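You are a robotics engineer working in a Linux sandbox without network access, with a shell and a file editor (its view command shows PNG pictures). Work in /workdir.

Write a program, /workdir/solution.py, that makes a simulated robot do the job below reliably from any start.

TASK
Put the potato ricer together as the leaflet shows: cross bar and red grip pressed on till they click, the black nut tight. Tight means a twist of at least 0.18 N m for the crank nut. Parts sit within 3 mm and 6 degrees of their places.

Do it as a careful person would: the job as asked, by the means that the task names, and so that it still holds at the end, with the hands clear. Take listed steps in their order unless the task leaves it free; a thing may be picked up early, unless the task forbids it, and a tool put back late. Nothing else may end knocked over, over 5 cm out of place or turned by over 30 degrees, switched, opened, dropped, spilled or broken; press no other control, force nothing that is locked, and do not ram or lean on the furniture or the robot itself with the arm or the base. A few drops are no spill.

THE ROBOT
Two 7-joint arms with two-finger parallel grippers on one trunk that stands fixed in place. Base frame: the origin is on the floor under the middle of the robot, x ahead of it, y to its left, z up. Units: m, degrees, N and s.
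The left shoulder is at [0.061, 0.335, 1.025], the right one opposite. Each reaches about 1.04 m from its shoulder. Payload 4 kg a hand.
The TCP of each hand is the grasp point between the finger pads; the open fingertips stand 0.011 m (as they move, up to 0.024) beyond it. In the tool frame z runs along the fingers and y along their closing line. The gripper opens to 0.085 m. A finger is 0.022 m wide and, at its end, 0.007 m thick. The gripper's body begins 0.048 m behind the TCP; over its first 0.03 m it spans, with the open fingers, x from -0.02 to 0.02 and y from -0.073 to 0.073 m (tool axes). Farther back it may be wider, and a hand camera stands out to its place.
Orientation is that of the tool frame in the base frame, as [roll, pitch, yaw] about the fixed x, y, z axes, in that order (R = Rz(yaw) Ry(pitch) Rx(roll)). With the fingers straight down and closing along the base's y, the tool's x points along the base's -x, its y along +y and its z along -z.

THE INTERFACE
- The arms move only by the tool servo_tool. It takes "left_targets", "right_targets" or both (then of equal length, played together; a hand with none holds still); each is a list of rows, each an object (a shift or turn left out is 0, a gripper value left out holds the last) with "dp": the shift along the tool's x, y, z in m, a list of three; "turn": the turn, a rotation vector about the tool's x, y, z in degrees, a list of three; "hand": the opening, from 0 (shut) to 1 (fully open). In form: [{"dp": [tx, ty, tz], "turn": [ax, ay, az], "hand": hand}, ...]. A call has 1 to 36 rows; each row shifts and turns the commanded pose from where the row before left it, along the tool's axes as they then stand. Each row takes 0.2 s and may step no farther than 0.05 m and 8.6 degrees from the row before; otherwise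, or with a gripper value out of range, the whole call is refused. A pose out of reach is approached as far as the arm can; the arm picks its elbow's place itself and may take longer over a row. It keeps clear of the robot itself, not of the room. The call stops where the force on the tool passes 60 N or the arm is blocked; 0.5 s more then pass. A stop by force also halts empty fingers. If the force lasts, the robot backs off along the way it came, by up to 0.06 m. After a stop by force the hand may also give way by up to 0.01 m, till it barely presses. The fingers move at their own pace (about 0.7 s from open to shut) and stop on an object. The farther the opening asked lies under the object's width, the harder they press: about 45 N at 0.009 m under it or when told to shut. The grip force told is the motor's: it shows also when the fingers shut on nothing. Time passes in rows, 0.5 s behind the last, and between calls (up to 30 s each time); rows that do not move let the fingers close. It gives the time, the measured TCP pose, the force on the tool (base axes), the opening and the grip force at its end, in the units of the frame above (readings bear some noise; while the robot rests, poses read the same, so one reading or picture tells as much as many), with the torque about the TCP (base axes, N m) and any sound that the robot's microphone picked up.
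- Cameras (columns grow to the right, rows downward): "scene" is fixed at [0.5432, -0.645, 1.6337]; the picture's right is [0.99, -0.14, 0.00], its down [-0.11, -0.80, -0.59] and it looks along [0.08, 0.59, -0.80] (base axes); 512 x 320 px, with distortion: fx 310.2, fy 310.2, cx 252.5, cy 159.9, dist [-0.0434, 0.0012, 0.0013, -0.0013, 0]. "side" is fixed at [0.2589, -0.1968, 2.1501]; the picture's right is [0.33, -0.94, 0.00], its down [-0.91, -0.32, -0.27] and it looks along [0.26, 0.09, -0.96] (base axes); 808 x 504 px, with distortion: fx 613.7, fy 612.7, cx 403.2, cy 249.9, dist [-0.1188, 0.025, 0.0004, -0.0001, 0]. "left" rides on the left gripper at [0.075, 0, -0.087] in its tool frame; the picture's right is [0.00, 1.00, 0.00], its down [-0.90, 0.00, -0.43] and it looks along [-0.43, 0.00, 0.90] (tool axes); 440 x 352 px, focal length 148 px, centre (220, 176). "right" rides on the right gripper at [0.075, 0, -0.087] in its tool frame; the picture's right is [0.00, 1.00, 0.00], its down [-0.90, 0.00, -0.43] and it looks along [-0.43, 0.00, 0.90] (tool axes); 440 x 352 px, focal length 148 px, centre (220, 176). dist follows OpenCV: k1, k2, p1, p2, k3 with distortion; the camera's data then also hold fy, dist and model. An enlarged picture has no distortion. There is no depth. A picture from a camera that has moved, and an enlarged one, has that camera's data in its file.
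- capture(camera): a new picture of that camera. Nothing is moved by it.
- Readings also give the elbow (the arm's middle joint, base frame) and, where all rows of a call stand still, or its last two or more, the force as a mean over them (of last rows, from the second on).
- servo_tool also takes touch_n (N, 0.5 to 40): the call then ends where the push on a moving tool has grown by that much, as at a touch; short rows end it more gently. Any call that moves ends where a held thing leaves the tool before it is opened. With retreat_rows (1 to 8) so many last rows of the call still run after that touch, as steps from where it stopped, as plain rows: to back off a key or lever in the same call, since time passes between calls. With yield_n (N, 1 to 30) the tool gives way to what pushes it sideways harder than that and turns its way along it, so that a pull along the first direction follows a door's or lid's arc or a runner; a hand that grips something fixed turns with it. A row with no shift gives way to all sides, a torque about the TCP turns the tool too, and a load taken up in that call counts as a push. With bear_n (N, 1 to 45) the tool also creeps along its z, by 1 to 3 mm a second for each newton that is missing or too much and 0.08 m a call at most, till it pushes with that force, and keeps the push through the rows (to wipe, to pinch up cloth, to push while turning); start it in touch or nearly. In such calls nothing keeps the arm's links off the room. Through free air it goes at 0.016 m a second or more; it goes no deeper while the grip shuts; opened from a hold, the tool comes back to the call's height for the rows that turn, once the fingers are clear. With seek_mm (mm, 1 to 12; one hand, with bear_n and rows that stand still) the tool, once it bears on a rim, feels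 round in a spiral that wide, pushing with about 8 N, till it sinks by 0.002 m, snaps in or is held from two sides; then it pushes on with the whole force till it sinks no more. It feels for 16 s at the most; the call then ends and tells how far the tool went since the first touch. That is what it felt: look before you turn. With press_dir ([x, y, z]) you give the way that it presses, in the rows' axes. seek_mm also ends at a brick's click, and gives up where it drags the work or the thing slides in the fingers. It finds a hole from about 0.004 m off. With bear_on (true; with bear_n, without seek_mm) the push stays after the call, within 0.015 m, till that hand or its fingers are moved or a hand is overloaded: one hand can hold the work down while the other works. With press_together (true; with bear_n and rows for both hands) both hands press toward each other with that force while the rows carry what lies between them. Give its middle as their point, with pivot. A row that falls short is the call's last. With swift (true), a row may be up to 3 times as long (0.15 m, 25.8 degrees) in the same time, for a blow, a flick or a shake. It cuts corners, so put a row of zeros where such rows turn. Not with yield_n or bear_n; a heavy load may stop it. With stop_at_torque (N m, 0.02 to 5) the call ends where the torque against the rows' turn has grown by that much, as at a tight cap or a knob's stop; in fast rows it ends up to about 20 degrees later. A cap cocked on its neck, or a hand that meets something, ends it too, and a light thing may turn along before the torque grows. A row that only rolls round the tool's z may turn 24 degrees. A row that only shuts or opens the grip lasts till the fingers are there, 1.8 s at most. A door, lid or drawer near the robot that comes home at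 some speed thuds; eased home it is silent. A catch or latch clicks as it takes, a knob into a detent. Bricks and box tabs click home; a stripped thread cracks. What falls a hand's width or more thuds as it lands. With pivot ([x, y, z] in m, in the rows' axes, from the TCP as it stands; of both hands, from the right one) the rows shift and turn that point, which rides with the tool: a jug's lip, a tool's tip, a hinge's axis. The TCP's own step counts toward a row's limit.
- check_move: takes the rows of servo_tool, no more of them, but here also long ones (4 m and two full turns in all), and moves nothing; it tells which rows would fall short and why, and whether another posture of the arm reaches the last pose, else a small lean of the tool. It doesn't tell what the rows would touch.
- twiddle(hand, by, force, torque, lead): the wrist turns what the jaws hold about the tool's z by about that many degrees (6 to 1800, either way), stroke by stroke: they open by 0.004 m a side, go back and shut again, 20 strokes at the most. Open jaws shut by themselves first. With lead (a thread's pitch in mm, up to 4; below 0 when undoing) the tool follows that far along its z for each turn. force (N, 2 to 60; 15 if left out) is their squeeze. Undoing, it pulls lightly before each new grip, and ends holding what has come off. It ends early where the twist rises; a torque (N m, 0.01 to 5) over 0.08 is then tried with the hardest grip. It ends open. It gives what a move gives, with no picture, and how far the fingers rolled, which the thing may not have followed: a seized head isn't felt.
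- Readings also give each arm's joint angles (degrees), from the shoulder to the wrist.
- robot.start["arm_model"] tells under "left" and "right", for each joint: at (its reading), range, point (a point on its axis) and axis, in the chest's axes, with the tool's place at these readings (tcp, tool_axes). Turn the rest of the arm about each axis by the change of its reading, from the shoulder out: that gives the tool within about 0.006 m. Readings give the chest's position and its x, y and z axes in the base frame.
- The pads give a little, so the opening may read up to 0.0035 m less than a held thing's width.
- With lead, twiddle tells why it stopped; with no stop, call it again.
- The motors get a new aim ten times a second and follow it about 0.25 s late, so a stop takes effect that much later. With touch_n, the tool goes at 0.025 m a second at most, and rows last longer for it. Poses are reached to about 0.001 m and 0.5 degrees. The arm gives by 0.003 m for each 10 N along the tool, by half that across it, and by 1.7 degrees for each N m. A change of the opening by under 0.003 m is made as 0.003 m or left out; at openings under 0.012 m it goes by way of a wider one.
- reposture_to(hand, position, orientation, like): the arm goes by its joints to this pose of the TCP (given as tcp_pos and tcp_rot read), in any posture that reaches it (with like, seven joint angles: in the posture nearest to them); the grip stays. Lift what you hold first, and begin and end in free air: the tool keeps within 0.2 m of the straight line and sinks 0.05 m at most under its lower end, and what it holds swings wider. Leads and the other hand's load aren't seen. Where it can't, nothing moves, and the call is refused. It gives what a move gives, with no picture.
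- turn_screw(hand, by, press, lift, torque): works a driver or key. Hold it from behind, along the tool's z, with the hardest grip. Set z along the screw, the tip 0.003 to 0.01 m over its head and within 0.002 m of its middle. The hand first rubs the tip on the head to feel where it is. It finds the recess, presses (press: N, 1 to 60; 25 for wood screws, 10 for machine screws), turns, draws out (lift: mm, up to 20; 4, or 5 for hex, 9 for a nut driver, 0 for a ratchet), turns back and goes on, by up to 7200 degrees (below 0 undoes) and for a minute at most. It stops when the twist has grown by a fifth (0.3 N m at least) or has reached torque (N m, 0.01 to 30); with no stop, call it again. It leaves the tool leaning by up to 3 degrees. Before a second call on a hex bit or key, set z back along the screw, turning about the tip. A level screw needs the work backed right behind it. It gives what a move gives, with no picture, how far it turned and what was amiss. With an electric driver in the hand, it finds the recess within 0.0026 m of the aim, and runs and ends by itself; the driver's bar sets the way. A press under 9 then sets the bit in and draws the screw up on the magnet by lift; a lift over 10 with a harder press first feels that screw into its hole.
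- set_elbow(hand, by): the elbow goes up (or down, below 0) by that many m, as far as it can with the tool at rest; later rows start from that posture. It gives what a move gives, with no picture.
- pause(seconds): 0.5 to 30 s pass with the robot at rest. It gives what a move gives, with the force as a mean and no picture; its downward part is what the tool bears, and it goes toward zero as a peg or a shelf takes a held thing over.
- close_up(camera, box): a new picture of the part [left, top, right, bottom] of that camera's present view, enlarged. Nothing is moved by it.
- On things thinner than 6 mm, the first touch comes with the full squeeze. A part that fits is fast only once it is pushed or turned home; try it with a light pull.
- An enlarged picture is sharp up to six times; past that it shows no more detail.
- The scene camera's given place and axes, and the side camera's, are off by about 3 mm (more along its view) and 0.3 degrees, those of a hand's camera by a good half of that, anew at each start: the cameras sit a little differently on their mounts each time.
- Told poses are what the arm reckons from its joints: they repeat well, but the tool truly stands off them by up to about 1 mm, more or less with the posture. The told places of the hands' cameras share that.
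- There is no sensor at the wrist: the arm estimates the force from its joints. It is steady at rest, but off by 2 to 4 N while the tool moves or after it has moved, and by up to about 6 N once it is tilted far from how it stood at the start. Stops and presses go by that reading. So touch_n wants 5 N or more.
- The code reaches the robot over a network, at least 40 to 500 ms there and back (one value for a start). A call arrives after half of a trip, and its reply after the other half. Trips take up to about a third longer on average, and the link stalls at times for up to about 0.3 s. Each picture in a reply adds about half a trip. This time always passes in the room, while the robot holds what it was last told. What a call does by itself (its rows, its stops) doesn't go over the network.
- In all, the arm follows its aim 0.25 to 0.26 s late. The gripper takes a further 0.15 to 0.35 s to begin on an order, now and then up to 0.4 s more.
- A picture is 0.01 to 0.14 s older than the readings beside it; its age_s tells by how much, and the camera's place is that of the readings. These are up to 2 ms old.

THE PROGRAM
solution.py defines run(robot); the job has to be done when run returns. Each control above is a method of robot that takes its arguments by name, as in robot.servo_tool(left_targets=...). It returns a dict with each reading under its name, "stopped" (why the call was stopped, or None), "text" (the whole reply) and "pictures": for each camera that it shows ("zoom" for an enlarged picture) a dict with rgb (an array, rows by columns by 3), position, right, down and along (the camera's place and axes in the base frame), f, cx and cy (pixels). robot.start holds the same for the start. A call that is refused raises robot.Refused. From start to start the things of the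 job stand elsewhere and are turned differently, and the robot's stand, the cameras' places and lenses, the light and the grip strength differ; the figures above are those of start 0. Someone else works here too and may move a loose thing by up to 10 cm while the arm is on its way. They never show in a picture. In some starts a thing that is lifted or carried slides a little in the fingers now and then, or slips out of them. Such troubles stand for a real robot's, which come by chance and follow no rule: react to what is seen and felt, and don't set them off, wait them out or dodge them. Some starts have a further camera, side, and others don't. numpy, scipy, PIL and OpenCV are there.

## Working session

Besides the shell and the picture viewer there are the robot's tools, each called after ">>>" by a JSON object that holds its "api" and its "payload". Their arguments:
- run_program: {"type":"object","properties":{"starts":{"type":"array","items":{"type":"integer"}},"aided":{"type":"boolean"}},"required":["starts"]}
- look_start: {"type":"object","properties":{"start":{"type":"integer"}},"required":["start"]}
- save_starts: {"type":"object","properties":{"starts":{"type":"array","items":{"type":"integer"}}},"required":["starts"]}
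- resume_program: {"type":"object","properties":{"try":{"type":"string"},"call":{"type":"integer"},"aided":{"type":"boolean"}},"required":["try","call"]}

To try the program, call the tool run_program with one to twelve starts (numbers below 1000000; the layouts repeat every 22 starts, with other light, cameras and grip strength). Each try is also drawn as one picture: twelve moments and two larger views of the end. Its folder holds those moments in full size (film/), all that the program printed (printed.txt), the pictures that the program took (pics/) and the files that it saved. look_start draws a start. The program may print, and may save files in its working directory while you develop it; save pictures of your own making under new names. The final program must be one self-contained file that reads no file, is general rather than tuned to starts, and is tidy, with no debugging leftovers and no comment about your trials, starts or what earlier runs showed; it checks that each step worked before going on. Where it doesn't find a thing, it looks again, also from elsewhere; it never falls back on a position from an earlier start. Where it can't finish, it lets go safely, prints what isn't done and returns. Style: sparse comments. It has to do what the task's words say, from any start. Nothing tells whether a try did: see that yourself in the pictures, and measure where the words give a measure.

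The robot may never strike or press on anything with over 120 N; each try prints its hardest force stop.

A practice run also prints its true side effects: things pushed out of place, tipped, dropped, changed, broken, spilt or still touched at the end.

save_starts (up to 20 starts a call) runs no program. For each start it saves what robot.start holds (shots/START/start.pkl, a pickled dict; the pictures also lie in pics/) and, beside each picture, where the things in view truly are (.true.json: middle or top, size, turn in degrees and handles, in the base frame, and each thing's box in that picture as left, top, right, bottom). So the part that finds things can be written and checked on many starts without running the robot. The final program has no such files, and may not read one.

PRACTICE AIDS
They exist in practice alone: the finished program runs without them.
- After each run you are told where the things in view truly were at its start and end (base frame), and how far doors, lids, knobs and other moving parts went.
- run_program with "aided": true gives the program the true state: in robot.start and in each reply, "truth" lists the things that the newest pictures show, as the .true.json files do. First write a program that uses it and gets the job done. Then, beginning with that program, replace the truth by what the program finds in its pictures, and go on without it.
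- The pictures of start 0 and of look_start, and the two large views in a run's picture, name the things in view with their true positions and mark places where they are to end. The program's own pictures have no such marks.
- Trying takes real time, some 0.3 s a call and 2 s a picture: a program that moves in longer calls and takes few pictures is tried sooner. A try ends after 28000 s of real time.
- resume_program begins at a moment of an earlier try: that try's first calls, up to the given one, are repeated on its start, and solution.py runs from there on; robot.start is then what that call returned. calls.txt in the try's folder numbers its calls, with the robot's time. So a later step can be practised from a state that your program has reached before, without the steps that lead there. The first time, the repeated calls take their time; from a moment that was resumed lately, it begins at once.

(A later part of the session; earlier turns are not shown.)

```bash
cd /workdir; cat dev/src/40_hand.py
```

```text
# ---------------------------------------------------------------- the hands

class Trouble(Exception):
    """A step didn't work; it may be tried anew after a fresh look."""


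# The libraries raise the others at a picture that shows too little to work on.
SETBACKS = (Trouble, ValueError, RuntimeError, cv2.error)
REACH = 0.728
WRIST = 0.3095
FULL_GAP = 0.085
POSTURE = [0, 5, 0, 100, 0, 54, 0]


class Hand:
    def __init__(self, rig, name):
        self.rig, self.name, self.side = rig, name, 1 if name == 'left' else -1
        start = rig.robot.start
        self.shoulder = np.array(start['chest position']) + np.array([0.061, 0.335 * self.side, 0]) @ np.array(start['chest axes'])
        self.read(start)
        self.lens = View(start['pictures'][name])
        self.lens_axes = self.lens.axes @ self.tool[:3, :3]
        self.mount = apply(inverse(self.tool), self.lens.eye)
        self.aim = np.r_[self.tool[:3, 3], tool_angles(self.tool[:3, :3], -90 * self.side)]
        self.held = None
        self.home = pose((0.51, 0.35 * self.side, 1.08), tool_axes(0, 22))
        self.aside = pose((0.45, 0.62 * self.side, 1.10), tool_axes(35 * self.side, 22))

    def read(self, reply):
        if self.name + '_tcp_pos' in reply:
            attitude = Rotation.from_euler('xyz', reply[self.name + '_tcp_rot'], degrees=True)
            self.tool = pose(reply[self.name + '_tcp_pos'], attitude.as_matrix())
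            self.force = np.array(reply[self.name + '_wrist_force'], float)
            self.gap = reply[self.name + '_finger_gap']
            self.joints = np.array(reply[self.name + '_joint angles'], float)

    def strain(self, poses):
        """A cost for tool poses that grows toward the limits of the arm and is infinite beyond them."""
        arm = poses[..., :3, 3] - WRIST * poses[..., :3, 2] - self.shoulder
        length = norm(arm)
        swing = np.abs(wrap(np.degrees(np.arctan2(poses[..., 1, 0], poses[..., 0, 0]) - np.arctan2(arm[..., 1], arm[..., 0]))))
        across = np.maximum(-self.side * poses[..., 1, 3] - 0.15, 0)
        cost = (np.maximum(length - 0.67, 0) / 0.035) ** 2 + (swing / 130) ** 2 + (across / 0.2) ** 2
        return np.where((length < REACH) & (length > 0.33) & (swing < 150), cost, np.inf)

    def pulled_in(self, T):
        arm = T[:3, 3] - WRIST * T[:3, 2] - self.shoulder
        excess = norm(arm[:2]) - np.sqrt(max((REACH - 0.003) ** 2 - arm[2] ** 2, 0.01))
        return shifted(T, -max(excess, 0) * unit(bearing(arm)))

    def coordinates(self, T):
        return np.r_[T[:3, 3], tool_angles(T[:3, :3], bearing(T[:3, 3] - WRIST * T[:3, 2] - self.shoulder))]

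    def course(self, poses, step=0.04, turn=8.0, count=1):
        """The coordinates along straight legs from the present aim through the poses."""
        points = [self.aim]
        for T in poses:
            a, b = points[-1], self.coordinates(T)
            n = int(np.ceil(max(norm(b[:3] - a[:3]) / step, norm(b[3:] - a[3:]) / turn, count)))
            points += list(np.linspace(a, b, n + 1)[1:])
        return points

    @staticmethod
    def rows(course):
        rows = []
        for a, b in zip(course, course[1:]):
            back = tool_axes(*a[3:]).T
            rows.append({'dp': (back @ (b[:3] - a[:3])).tolist(),
                         'turn': Rotation.from_matrix(back @ tool_axes(*b[3:])).as_rotvec(degrees=True).tolist()})
        return rows

    def can(self, poses):
        rows = self.rows(self.course(poses, 0.3, 45))[:36]
        try:
            return 'fall short' not in self.rig.robot.check_move(**{self.name + '_targets': rows})['text']
        except self.rig.robot.Refused:
            return True

    def sync(self):
        self.aim = self.coordinates(self.tool)

    def flipped(self):
        return self.joints[5] < 0

    def restore_posture(self):
        """At rest, takes the arm to the posture that is farthest from its limits if it has drifted far from that."""
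        drift = np.abs(self.joints - POSTURE)
        if self.joints[1] < 0 or drift.max() > 100 or drift[3:].max() > 40:
            orientation = Rotation.from_matrix(self.home[:3, :3]).as_euler('xyz', degrees=True)
            with contextlib.suppress(self.rig.robot.Refused):
                self.rig.read(self.rig.robot.reposture_to(hand=self.name, position=self.home[:3, 3].tolist(),
                                                          orientation=orientation.tolist(), like=POSTURE))
                self.sync()

    def play(self, rows, **options):
        """Runs rows and tells why they stopped. Only a stop that the options ask for is no trouble."""
        stopped = None
        for k in range(0, len(rows), 36):
            stopped = self.rig.servo({self.name + '_targets': rows[k:k + 36], **options})
            if stopped:
                break
        if stopped or 'bear_n' in options:
            self.sync()
        if stopped and 'left the tool' in stopped:
            next((hand for hand in self.rig.hands if f'({hand.name} hand)' in stopped), self).lose()
        if stopped and not set(options) - {'swift'}:
            raise Trouble(f'the {self.name} hand met something on its way')
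        return stopped

    def lose(self):
        what = 'the ' + NAMES[self.held[0]] if self.held else 'something'
        self.rig.fallen.update(self.held[:1] if self.held else ())
        self.held = None
        for _ in range(3):
            self.rig.servo({self.name + '_targets': [{'hand': 0.6}, {}, {}]})
            if self.gap > 0.045:
                break
        self.sync()
        raise Trouble(f'{what} slipped out of the {self.name} hand')

    def follow(self, poses, gap=None, step=0.04, turn=8.0, rest=0, **options):
        course = self.course(poses, step, turn)
        rows = self.rows(course) + [{} for _ in range(rest)]
        if gap is not None:
            rows[0]['hand'] = float(np.clip(gap / FULL_GAP, 0, 1))
        self.aim = course[-1]
        return self.play(rows, **options)

    def miss(self, T):
        return apart(T, self.tool)

    def move(self, *poses, gap=None, within=0.002):
        """Moves through free air and corrects until the measured pose is the last one."""
        self.follow(poses, gap, step=0.03 if self.held else 0.045)
        for _ in range(3):
            distance, angle = self.miss(poses[-1])
            if distance < within and angle < 0.3 + 200 * within:
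                return
            if distance > 0.03:
                break
            self.sync()
            self.follow(poses[-1:])
        if self.miss(poses[-1])[0] > max(within, 0.004):
            self.sync()
            raise Trouble(f'the {self.name} hand fell short of its pose')

    def aimed(self):
        return pose(self.aim[:3], tool_axes(*self.aim[3:]))

    def feel(self, shift, force=7):
        """Moves on slowly and tells whether it touched something."""
        return bool(self.follow([shifted(self.aimed(), shift)], step=0.004, touch_n=force))

    def giving(self):
        """The way that the arm gives under a push from below. Pressing against that way puts no side load on a thing."""
        return UP + 0.25 * unit(bearing(self.tool[:3, 3] - self.shoulder))

    def bear(self, force, rows=4):
        self.play([{} for _ in range(rows)], bear_n=force, press_dir=(-self.giving() @ self.tool[:3, :3]).tolist())

    def seek(self):
        self.play([{} for _ in range(4)], bear_n=10, seek_mm=3, press_dir=(-self.tool[2, :3]).tolist())

    def ease(self, free):
        """Rises until the push on the tool is back at its reading in free air."""
        for _ in range(3):
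            push = self.force[2] - free[2]
            if push < 5:
                break
            self.follow([shifted(self.aimed(), self.giving() * push * 0.00025)])
        self.sync()

    def jaws(self, gap):
        self.play([{'hand': float(np.clip(gap / FULL_GAP, 0, 1))}])

    def blockers(self, tool):
        held = [(MODELS[self.held[0]], tool @ self.held[1])] if self.held else []
        return [(hand_model(round(self.gap * 1000), 11), tool)] + held

    def hidden(self, tool, points, things):
        """Which points the camera would not see with the tool in a pose."""
        eye = apply(tool, self.mount)
        local = (points - eye) @ (self.lens_axes @ tool[:3, :3].T).T
        hidden = (np.abs(local[:, :2]) > [1.4, 1.1] * local[:, 2:]).any(1)
        for model, T in self.blockers(tool) + things:
            hidden |= model.hides(T, points, eye)
        return hidden

    def picture(self, box):
        reply = self.rig.robot.close_up(camera=self.name, box=[float(v) for v in box])
        self.rig.read(reply)
        return View(reply['pictures']['zoom'], apply(self.tool, self.mount), self.blockers(self.tool))

    def look(self, point, radius):
        """An enlarged picture of the surroundings of a point."""
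        local = self.lens_axes @ (apply(inverse(self.tool), point) - self.mount)
        size, depth = self.lens.size, max(local[2], 0.02)
        half = np.clip(self.lens.f * radius * norm(local) / depth ** 2, size[1] / 12, size[1] / 2) * size / size[1]
        centre = np.clip(self.lens.centre + self.lens.f * local[:2] / depth, half, size - half)
        return self.picture([*(centre - half), *(centre + half)])

    def calibrate(self):
        """Finds where the camera sits from the edges of the open fingers."""
        view = self.look(apply(self.tool, (0, 0, -0.005)), 0.043)
        view.blockers = []
        fit = Fit([view], pad_model(self.gap), self.tool, [(axis, 0.007) for axis in self.tool[:3, :3].T], stiffness=0.005)
        if fit.score > 0.35:
            self.mount = self.mount - apply(inverse(self.tool), fit.T[:3, 3])
        return fit.score > 0.35


class Rig:
    def __init__(self, robot):
        self.robot, self.clicks, self.fallen = robot, 0, set()
        self.hands = [Hand(self, 'left'), Hand(self, 'right')]

    def other(self, hand):
        return self.hands[hand is self.hands[0]]

    def read(self, reply):
        for hand in self.hands:
            hand.read(reply)
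        heard = ' '.join(line for line in reply['text'].splitlines() if line.startswith('heard'))
        self.clicks += 'snap' in heard or 'click' in heard

    def servo(self, arguments):
        try:
            reply = self.robot.servo_tool(**arguments)
        except self.robot.Refused as refusal:
            for hand in self.hands:
                hand.sync()
            raise Trouble(f'a move was refused: {refusal}')
        self.read(reply)
        return reply['stopped']

    def move_both(self, poses):
        count = max(len(hand.course([T])) for hand, T in zip(self.hands, poses))
        courses = [hand.course([T], count=count) for hand, T in zip(self.hands, poses)]
        for k in range(0, count, 36):
            stopped = self.servo({hand.name + '_targets': hand.rows(course[k:k + 37]) for hand, course in zip(self.hands, courses)})
            for hand, course in zip(self.hands, courses):
                hand.aim = course[min(k + 36, count)]
                if stopped:
                    hand.sync()
            if stopped:
                raise Trouble('the hands were stopped on their way')
```

View /workdir/runs/071_start114/film.png

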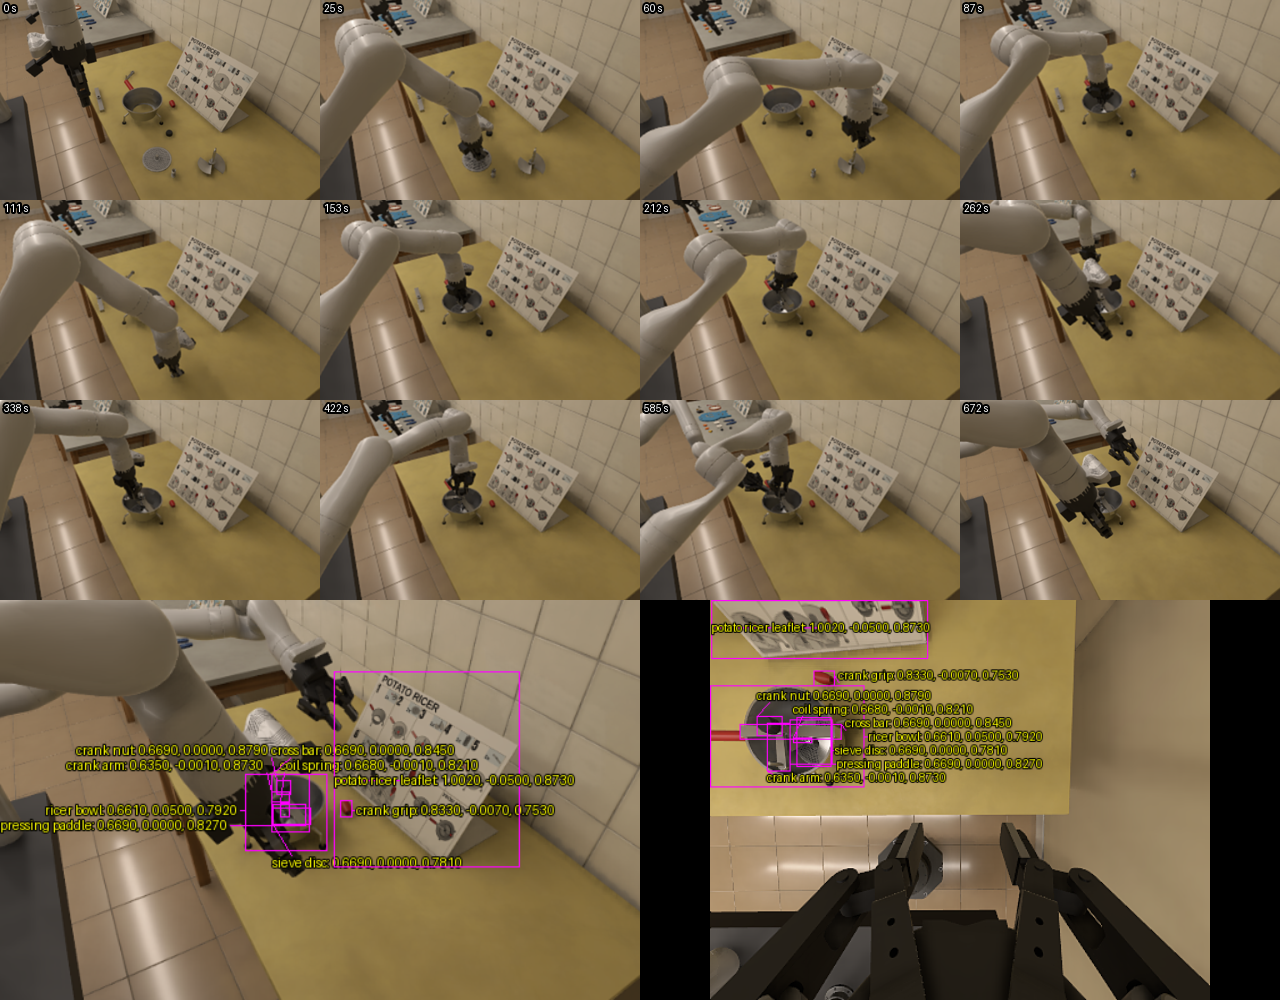

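```bash
cd /workdir; sed -n 420,900p dev/src/60_job.py
```

```text
            if hand.feel(move.slide, 9):
                raise Trouble(f'the {NAMES[name]} is caught')
        hand.move(shifted(hand.aimed(), 0.025 * UP), within=0.005)

    def hand_over(self, giver, goal):
        """Turns a part over: the other hand takes it from the opposite side and sets it down."""
        name, taker = giver.held[0], self.rig.other(giver)
        self.travel(giver, goal @ inverse(giver.held[1]))
        self.follow_slide(giver)
        T = giver.tool @ giver.held[1]
        tool = min(receptions(name, T), key=lambda tool: taker.strain(tool) + 9 * (not taker.can([tool])))
        self.places[name], lying = T, self.places[name]
        try:
            self.grasp(taker, name, Grasp(tool, PARTS[name].width, False), -0.06 * tool[:3, 2])
        finally:
            self.places[name] = resting(name, STANDING) if taker.held else lying
        giver.held = None
        giver.jaws(giver.gap + SPREAD)
        giver.move(shifted(giver.aimed(), -0.06 * giver.tool[:3, 2]), within=0.005)
        self.park(giver, taker.tool)
        self.put_down(taker)

    def follow_slide(self, hand):
        """Takes account of how the held part has slid in the fingers."""
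        for _ in range(3):
            (name, G), (shown, gain, _) = hand.held, self.held_pose(hand, self.shown)
            if gain < 0.06:
                return
            hand.held, self.shown = (name, shown @ inverse(self.shown) @ G), shown

    def set_down(self, hand, goal):
        name = hand.held[0]
        self.travel(hand, shifted(goal @ inverse(hand.held[1]), 0.02 * UP))
        self.follow_slide(hand)
        hand.move(shifted(goal @ inverse(hand.held[1]), 0.008 * UP))
        hand.feel(-0.018 * UP, 6)
        self.let_go(hand, name, goal)

    def put_down(self, hand):
        """Sets the held part on a free spot, as it lay or upright."""
        (name, G), obstacles = hand.held, self.obstacles(hand)
        T = hand.tool @ G
        spots = self.planner(name).spots(self.table_room, T[:3, 3])
        rests = [resting(name, R) for R in (self.places[name][:3, :3], STANDING)]
        goals = [upright(spot, yaw) @ rest for spot in spots for yaw in HEADINGS for rest in rests]

        def cost(goal):
            tool = goal @ inverse(G)
            cramped = crowding(obstacles.room_along(tool, hand.gap + 0.013, 0.03 * UP))
            return hand.strain(tool) + 20 * (tool[2, 2] > -0.3) + 3 * min(cramped, 9) + apart(goal, T)[1] / 20 + 5 * apart(goal, T)[0]

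        self.set_down(hand, min(goals, key=cost))

    @staticmethod
    def over_seat(hand):
        return (hand.tool @ hand.held[1])[2, 3] - PARTS[hand.held[0]].seat

    def probe(self, hand, tool):
        """Lifts a caught part a little and lowers it at places around, so that it is neither dragged nor tipped."""
        name = hand.held[0]
        for angle in (0, 180, 60, 240, 120, 300):
            height = self.over_seat(hand)
            if height < PARTS[name].slack:
                return
            aside = shifted(tool, (height + 0.003) * UP + CLICKING[name] * unit(angle))
            hand.move(shifted(hand.aimed(), 0.003 * UP), aside, within=0.0005)
            hand.feel(-(height + 0.010) * UP)

    def seek(self, hand, free):
        """Lets a caught part feel its way down."""
        slack = PARTS[hand.held[0]].slack
        for _ in range(4):
            before = self.over_seat(hand)
            if before < slack:
                return
            hand.seek()
            hand.ease(free)
            if self.over_seat(hand) > slack:
                hand.feel(-(self.over_seat(hand) + 0.005) * UP, 9)
            if self.over_seat(hand) > before - 0.0015:
                return

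    def insert(self, hand, goal):
        """Brings the held part down to its seat; gives its pose there and the force reading in free air."""
        (name, G), part = hand.held, PARTS[hand.held[0]]
        rise = part.entry - part.seat
        lift = max(rise + 0.012, 0.858 - part.seat)
        for attempt in range(3):
            self.sight(hand, name, hand.pulled_in(shifted(goal @ inverse(hand.held[1]), (lift + part.sag) * UP)))
            goal = self.seat(name, yaw_of(goal))
            self.follow_slide(hand)
            if apart(hand.held[1], G)[1] > 12:
                raise Trouble(f'the {NAMES[name]} has tipped in the fingers')
            tool = goal @ inverse(hand.held[1])
            hand.move(shifted(tool, lift * UP), shifted(tool, (rise + 0.004) * UP), within=0.0005)
            free = hand.force
            hand.feel(-(rise + 0.011) * UP)
            if name in CLICKING:
                self.probe(hand, tool)
            if name not in CLICKING or name == 'bar' and attempt:
                self.seek(hand, free)
            if self.over_seat(hand) < part.slack:
                self.follow_slide(hand)
            if -0.005 < self.over_seat(hand) < part.slack:
                drag = at((hand.tool - tool)[:3, 3], 0)
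                self.bowl_is_at(shifted(self.places['bowl'], drag))
                return shifted(goal, drag), free
            hand.move(shifted(hand.aimed(), (lift - self.over_seat(hand)) * UP), within=0.004)
        raise Trouble(f'the {NAMES[name]} does not go on')

    def fit_on(self, hand, goal):
        name, self.clicks_before, self.last_hold = hand.held[0], self.rig.clicks, (hand, hand.held[1])
        T, free = self.insert(hand, goal)
        hand.bear(18 if name in CLICKING else 8)
        hand.ease(free)
        self.fitted.append(name)
        self.let_go(hand, name, T)

    def fit_anew(self, name):
        """Takes the topmost part off again, which lets the shaft stand up straight, and puts it back."""
        (hand, G), part = self.last_hold, PARTS[name]
        self.park(self.rig.other(hand))
        self.sight(hand, name, hand.pulled_in(shifted(self.places[name] @ inverse(G), 0.06 * UP)))
        T = self.places[name] = self.seat(name, yaw_of(self.places[name]))
        self.grasp(hand, name, Grasp(T @ inverse(G), part.width, True), 0.05 * UP)
        self.fitted.remove(name)
        hand.move(shifted(hand.aimed(), (part.entry - part.seat + 0.012) * UP), within=0.004)
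        self.fit_on(hand, T)

    def clicked(self):
        return self.rig.clicks > self.clicks_before

    def press_home(self, name):
        """Presses with the fingertips on the bar, either side of its hub, or on top of the grip until it clicks."""
        gap, height, headings, clear = 0.0, MODELS[name].corners[:, 2].max(), HEADINGS, 0.033
        if name == 'bar':
            gap, height, headings, clear = 0.034, 0.014, yaw_of(self.places[name]) + np.array([90, 270]), 0.043

        def on_top(heading, tilt):
            return pinch(self.places[name][:3, 3], self.places[name][2, 3] + height, heading, tilt, gap, corner=0.009)

        def cost(hand, heading, tilt):
            distance, angle = hand.miss(on_top(heading, tilt))
            return hand.strain(shifted(on_top(heading, tilt), clear * UP)) + (tilt / 12) ** 2 + 10 * distance + 0.02 * angle

        hand, heading, tilt = min(itertools.product(self.hands, headings, TILTS), key=lambda option: cost(*option))
        self.park(self.rig.other(hand))
        if hand.miss(on_top(heading, tilt))[0] > 0.1:
            self.sight(hand, name, hand.pulled_in(shifted(on_top(heading, tilt), (clear + 0.012) * UP)))
            self.places[name] = self.seat(name, yaw_of(self.places[name]))
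        tool = on_top(heading, tilt)
        self.travel(hand, shifted(tool, clear * UP), gap)
        hand.move(shifted(tool, 0.006 * UP), within=0.0007)
        free = hand.force
        hand.feel(-0.018 * UP)
        there = hand.tool[2, 3] > tool[2, 3] - 0.008
        for force in (22, 32, 40, 45):
            if there and not self.clicked():
                hand.bear(force, 6)
        with contextlib.suppress(Trouble):  # lifting off may be reported as the loss of a held thing
            if there and not self.clicked():
                hand.feel(-0.003 * hand.giving(), 9)
            hand.ease(free)
            hand.move(shifted(tool, 0.02 * UP), within=0.004)
        hand.move(shifted(tool, clear * UP), within=0.004)
        if not there and name == 'grip':
            self.fitted.remove(name)
        if not self.clicked():
            raise Trouble(f"the {NAMES[name]} {'does not click' if there else 'is not in its place'}")

    def advance(self, name):
        """Takes a loose part onto the assembly, or to a pose from which that is easier."""
        move, final = self.reach_for(name)
        self.take(name, move)
        if final:
            self.fit_on(move.hand, move.goal)
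        elif move.goal[2, 3] > PASSING - 0.05:
            self.hand_over(move.hand, move.goal)
        else:
            self.set_down(move.hand, move.goal)

    def put_on(self, name):
        if name == 'bar' and name in self.fitted and not self.clicked():
            self.fit_anew(name)
        for _ in range(5):
            if name not in self.fitted:
                self.advance(name)
        if name not in self.fitted:
            raise Trouble(f'the {NAMES[name]} cannot be brought into a handy pose')
        if name in CLICKING and not self.clicked():
            self.press_home(name)

    # ------------------------------------------------------------ the nut

    def on_nut(self, heading, tilt):
        return pinch(self.places['nut'][:3, 3], TIGHT_NUT + 0.0025, heading, tilt, PARTS['nut'].width)

    def post(self, direction):
        """The pose in which shut fingers stand in the way of the crank's pin."""
        spot = self.places['nut'][:3, 3] + 0.066 * unit(direction)
        return pinch(spot, PARTS['crank'].seat + 0.0105, direction + 180, 62, 0, corner=0.009)

    def sweep(self, hand, obstacles):
        """The tilt and the range of headings in which a hand turns the nut best, with a merit."""
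        best = (-np.inf, 0, 0, 0)
        facing = bearing(self.places['nut'][:3, 3] - hand.shoulder)
        for tilt in (0, 7, 14, 21, 28, 35):
            run = []
            for heading in facing + np.arange(-130, 131, 10):
                tool = self.on_nut(heading, tilt)
                fine = hand.strain(shifted(tool, 0.01 * UP)) < 3 and obstacles.room(tool, 0.045) > 0.012
                run = run + [heading] if fine else []
                if run:
                    best = max(best, (min(run[-1] - run[0], 200) - tilt, tilt, run[0], run[-1]))
        return best

    def around_nut(self, *extra):
        axis = self.places['nut'][:2, 3]
        return Obstacles(self.things('crank') + list(extra), lambda p: (norm(p[:, :2] - axis) > 0.05) & (p[:, 2] > 0.85))

    def posts(self, hand):
        """The directions in which the other hand can stop the crank while this one turns the nut, with a merit."""
        other, around, found = self.rig.other(hand), Obstacles(self.things('crank')), []
        for offset in (-15, 0, 15, 30, 45, 60):
            direction = bearing(other.shoulder - self.places['nut'][:3, 3]) - offset * other.side
            tool = self.post(direction)
            if other.strain(tool) < 3 and around.room(tool, 0) > 0.008:
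                merit = self.sweep(hand, self.around_nut((hand_model(0), tool)))[0]
                found.append((merit - 0.3 * abs(offset - 25), direction))
        return [post for post in found if post[0] > -np.inf]

    def over_nut(self, hand):
        """Measures the nut and the crank with a hand's own camera."""
        _, tilt, low, high = self.sweep(hand, self.around_nut(*self.beside(hand)))
        tool = hand.pulled_in(shifted(self.on_nut((low + high) / 2, tilt), 0.045 * UP))
        end = apply(self.places['crank'], ring(12, 20, x=72) / 1000)
        hand.jaws(0.045)
        self.travel(hand, self.vantage(hand, tool, MODELS['nut'], self.places['nut'], [], end))
        _, view = self.track_bowl(hand)
        T = self.places['nut']
        fit = Fit([hand.look(apply(T, (0, 0, 0.015)), 0.025)], MODELS['nut'], T, level(0.004), [(UP, 15)], stiffness=0.005)
        if fit.score < 0.2:
            raise Trouble('the nut is not on its stud')
        self.places['nut'] = fit.T
        self.crank_is_at(upright(at(fit.T[:3, 3], PARTS['crank'].seat), yaw_of(self.places['crank'])))
        self.find_crank(hand, view)

    def crank_is_at(self, T):
        if 'grip' in self.fitted:
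            self.places['grip'] = T @ inverse(self.places['crank']) @ self.places['grip']
        self.places['crank'] = T

    def down_to_nut(self, hand, heading, tilt):
        self.travel(hand, hand.pulled_in(shifted(self.on_nut(heading, tilt), 0.035 * UP)), 0.045)
        hand.move(shifted(self.on_nut(heading, tilt), 0.022 * UP), within=0.001)
        if hand.feel(-0.022 * UP, 10) and hand.miss(self.on_nut(heading, tilt))[0] > 0.004:
            raise Trouble('the fingers touched something above the nut')

    def swing(self, hand, heading, tilt, pace=8.0, press=0.0):
        """Turns the hand about the nut by at most pace degrees a row, aiming lower than the nut by press."""
        count = int(np.ceil(abs(heading - hand.aim[3]) / pace))
        poses = [self.on_nut(h, tilt) for h in np.linspace(hand.aim[3], heading, count + 1)]
        poses = [shifted(T, press * (T[:3, 2] - UP) / 2) for T in poses]
        hand.follow(poses, turn=pace + 0.5, **({'swift': True} if pace > 8 else {}))

    def swing_limit(self, hand, heading, tilt):
        """How far toward a heading the arm can turn about the nut in its present posture."""
        ends = np.linspace(heading, hand.aim[3], 2 + int(abs(heading - hand.aim[3]) / 12))
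        return next((end for end in ends if hand.can([self.on_nut(h, tilt) for h in np.linspace(hand.aim[3], end, 5)])), hand.aim[3])

    def grasp_nut(self, hand):
        hand.jaws(0)
        if not 0.024 < hand.gap < 0.033:
            hand.jaws(0.045)
            raise Trouble('the fingers missed the nut')

    def settle_over_nut(self, hand, things):
        """Lowers the open fingers around the nut and gives the tilt and the ends of the hand's sweep."""
        _, tilt, *ends = self.sweep(hand, self.around_nut(*things))
        self.down_to_nut(hand, np.mean(ends), tilt)
        return tilt, ends

    def stroke_ends(self, hand, tilt, ends):
        low, high = (self.swing_limit(hand, end, tilt) for end in ends)
        if high - low < 30:
            raise Trouble(f'the {hand.name} hand has no room to turn the nut')
        return low, high

    def wind_back(self, hand, heading, tilt):
        self.swing(hand, heading, tilt, 23)
        hand.move(self.on_nut(heading, tilt), within=0.001)

    def run_down(self, hand):
        """Turns the nut until it takes the crank along. Pressing brakes the paddle, so the crank gets clamped square on it."""
        self.over_nut(hand)
        tilt, ends = self.settle_over_nut(hand, self.beside(hand))
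        low, high = self.stroke_ends(hand, tilt, ends)
        self.wound = min(self.wound, RUN_DOWN - 90)
        while self.wound < RUN_DOWN:
            step = min(high - low, max(RUN_DOWN - self.wound, 30))
            self.wind_back(hand, high, tilt)
            self.grasp_nut(hand)
            self.swing(hand, high - step, tilt, 16 if tilt else 23, PRESS)
            self.swing(hand, hand.aim[3], tilt)
            hand.jaws(0.042)
            self.wound += step
        self.withdraw(hand, 'nut')
        self.places['nut'][2, 3] = TIGHT_NUT

    def tighten(self):
        """One hand turns the nut while the other stops the crank; the push on that hand measures the twist."""
        hand = max(self.hands, key=lambda h: max(self.posts(h), default=(-np.inf,)))
        stop = self.rig.other(hand)
        self.park(stop)
        self.run_down(hand)
        self.over_nut(hand)
        yaw = yaw_of(self.places['crank'])
        _, direction = max((post for post in self.posts(hand) if abs(wrap(yaw - post[1])) > 25), default=(0, None))
        if direction is None:
            raise Trouble('the hands cannot both get at the crank')
        post, back = self.post(direction), 0.05 * unit(direction) + 0.03 * UP
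        tilt, ends = self.settle_over_nut(hand, [(hand_model(0), post)])
        self.travel(stop, shifted(post, back), 0)
        stop.move(post, within=0.001)
        low, high = self.stroke_ends(hand, tilt, ends)
        self.wound = self.free_until = RUN_DOWN - (yaw - direction - 10) % 360
        self.crank_is_at(upright(self.places['crank'][:3, 3], direction + 10))
        twists = [0]
        while (min(twists) < TIGHT or self.wound < self.free_until + DRAW_UP) and self.wound < RUN_DOWN + 900:
            twists = self.stroke(hand, stop, tilt, low, high, unit(direction - 80), twists[-1])
        stop.move(shifted(post, back))
        self.withdraw(hand, 'nut')
        self.park(stop)
        if np.median(twists) < 0.2:
            raise Trouble('the nut does not get tight')

    def stroke(self, hand, stop, tilt, low, high, tangent, twist):
        """Turns the nut through the sweep, or until the twist is high, and gives the twists on the way.

        The nut may drag as it seats, so only a stroke that is hard from its start shows it tight.
        """
        self.wind_back(hand, high, tilt)
        free, twists, press = stop.force, [], PRESS * (twist < 0.2)
        self.grasp_nut(hand)
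        while hand.aim[3] > low + 5 and max(twists, default=0) < TIGHT + 0.07:
            step = min(max(RUN_DOWN - self.wound, 30) if twist < 0.12 else 20, hand.aim[3] - low)
            self.swing(hand, hand.aim[3] - step, tilt, 8 if step <= 30 else 16 if tilt else 23, press)
            self.wound, twist = self.wound + step, (stop.force - free) @ tangent * CRANK_RADIUS
            twists.append(twist)
            if twist < 0.12 and self.wound - step < max(self.free_until + 1, RUN_DOWN):
                self.free_until = self.wound
        if press:
            self.swing(hand, hand.aim[3], tilt)
        hand.jaws(0.042)
        return twists

    def turn_crank(self, yaws, within):
        """Turns the crank by its tight nut to the nearest of the yaws."""
        hand = max(self.hands, key=lambda h: self.sweep(h, self.around_nut())[0] - 100 * norm((h.tool - self.places['nut'])[:3, 3]))
        self.park(self.rig.other(hand))
        for _ in range(6):
            self.over_nut(hand)
            angle = min((wrap(yaw - yaw_of(self.places['crank'])) for yaw in yaws), key=abs)
            if abs(angle) < within:
                return
            _, tilt, low, high = self.sweep(hand, self.around_nut(*self.beside(hand)))
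            angle = np.clip(angle, low - high, high - low)
            self.down_to_nut(hand, (low + high - angle) / 2, tilt)
            angle = self.swing_limit(hand, hand.aim[3] + angle, tilt) - hand.aim[3]
            self.grasp_nut(hand)
            self.swing(hand, hand.aim[3] + angle, tilt)
            hand.jaws(0.042)
            self.crank_is_at(turned(self.places['crank'], self.places['crank'][:3, 3], UP, angle))
            self.withdraw(hand, 'nut')
        raise Trouble('the crank does not turn to its place')

    def crank_over_foot(self):
        """Pressing on the crank's pin tips the bowl unless the pin is above a foot."""
        yaws = [yaw_of(self.places['bowl']) + foot for foot in FEET]
        self.turn_crank([yaw for yaw in yaws if abs(wrap(yaw - 180)) < 125], 12)

    # ------------------------------------------------------------ the whole

    def make_safe(self):
        """Puts down what is held and takes the hands out of the way."""
        for hand in self.innermost_first():
            hand.sync()
            if hand.held:
                self.follow_slide(hand)
                self.put_down(hand)
            elif hand.gap < 0.035 and hand.miss(hand.home)[0] > 0.01:
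                hand.jaws(hand.gap + 0.013)
            self.park(hand)

    @staticmethod
    def lower_and_leave(hand):
        if hand.held:
            hand.feel((TABLE - hand.tool[2, 3]) * UP, 6)
            hand.held = None
        hand.jaws(hand.gap + 0.013)
        hand.move(hand.pulled_in(shifted(hand.aimed(), max(1.0 - hand.tool[2, 3], 0.01) * UP)), within=0.01)

    def steps(self):
        steps = []
        for name in PARTS:
            steps.append((f"{'press' if name in CLICKING else 'put'} on the {NAMES[name]}", name, functools.partial(self.put_on, name)))
            if name == 'nut':
                steps += [('tighten the nut', None, self.tighten), ('turn the crank over a foot', None, self.crank_over_foot)]
        return steps + [('turn the crank away from the handle', 'bowl', lambda: self.turn_crank([yaw_of(self.places['bowl'])], 2))]

    def attempt(self, name, action):
        self.barred, trouble = [], None
        for _ in range(10):
            try:
                if trouble:
                    print(f'Trying again: {trouble}.')
                    self.make_safe()
                if trouble or name or any(hand.flipped() for hand in self.hands):
                    self.survey('bowl' if name in (None, *self.fitted) else name)
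                return action()
            except SETBACKS as error:
                trouble = error
        raise trouble

    def run(self):
        steps = self.steps()
        try:
            self.begin()
            while steps:
                self.attempt(*steps[0][1:])
                steps.pop(0)
            print('The potato ricer is put together.')
        except SETBACKS as trouble:
            print(f"Gave up, since {trouble}. Not done: {', '.join(step[0] for step in steps)}.")
        try:
            self.make_safe()
        except SETBACKS as trouble:
            print(f'The hands are not back at rest: {trouble}.')
            for hand in self.hands:
                with contextlib.suppress(Trouble):
                    self.lower_and_leave(hand)


def run(robot):
    Job(robot).run()
```

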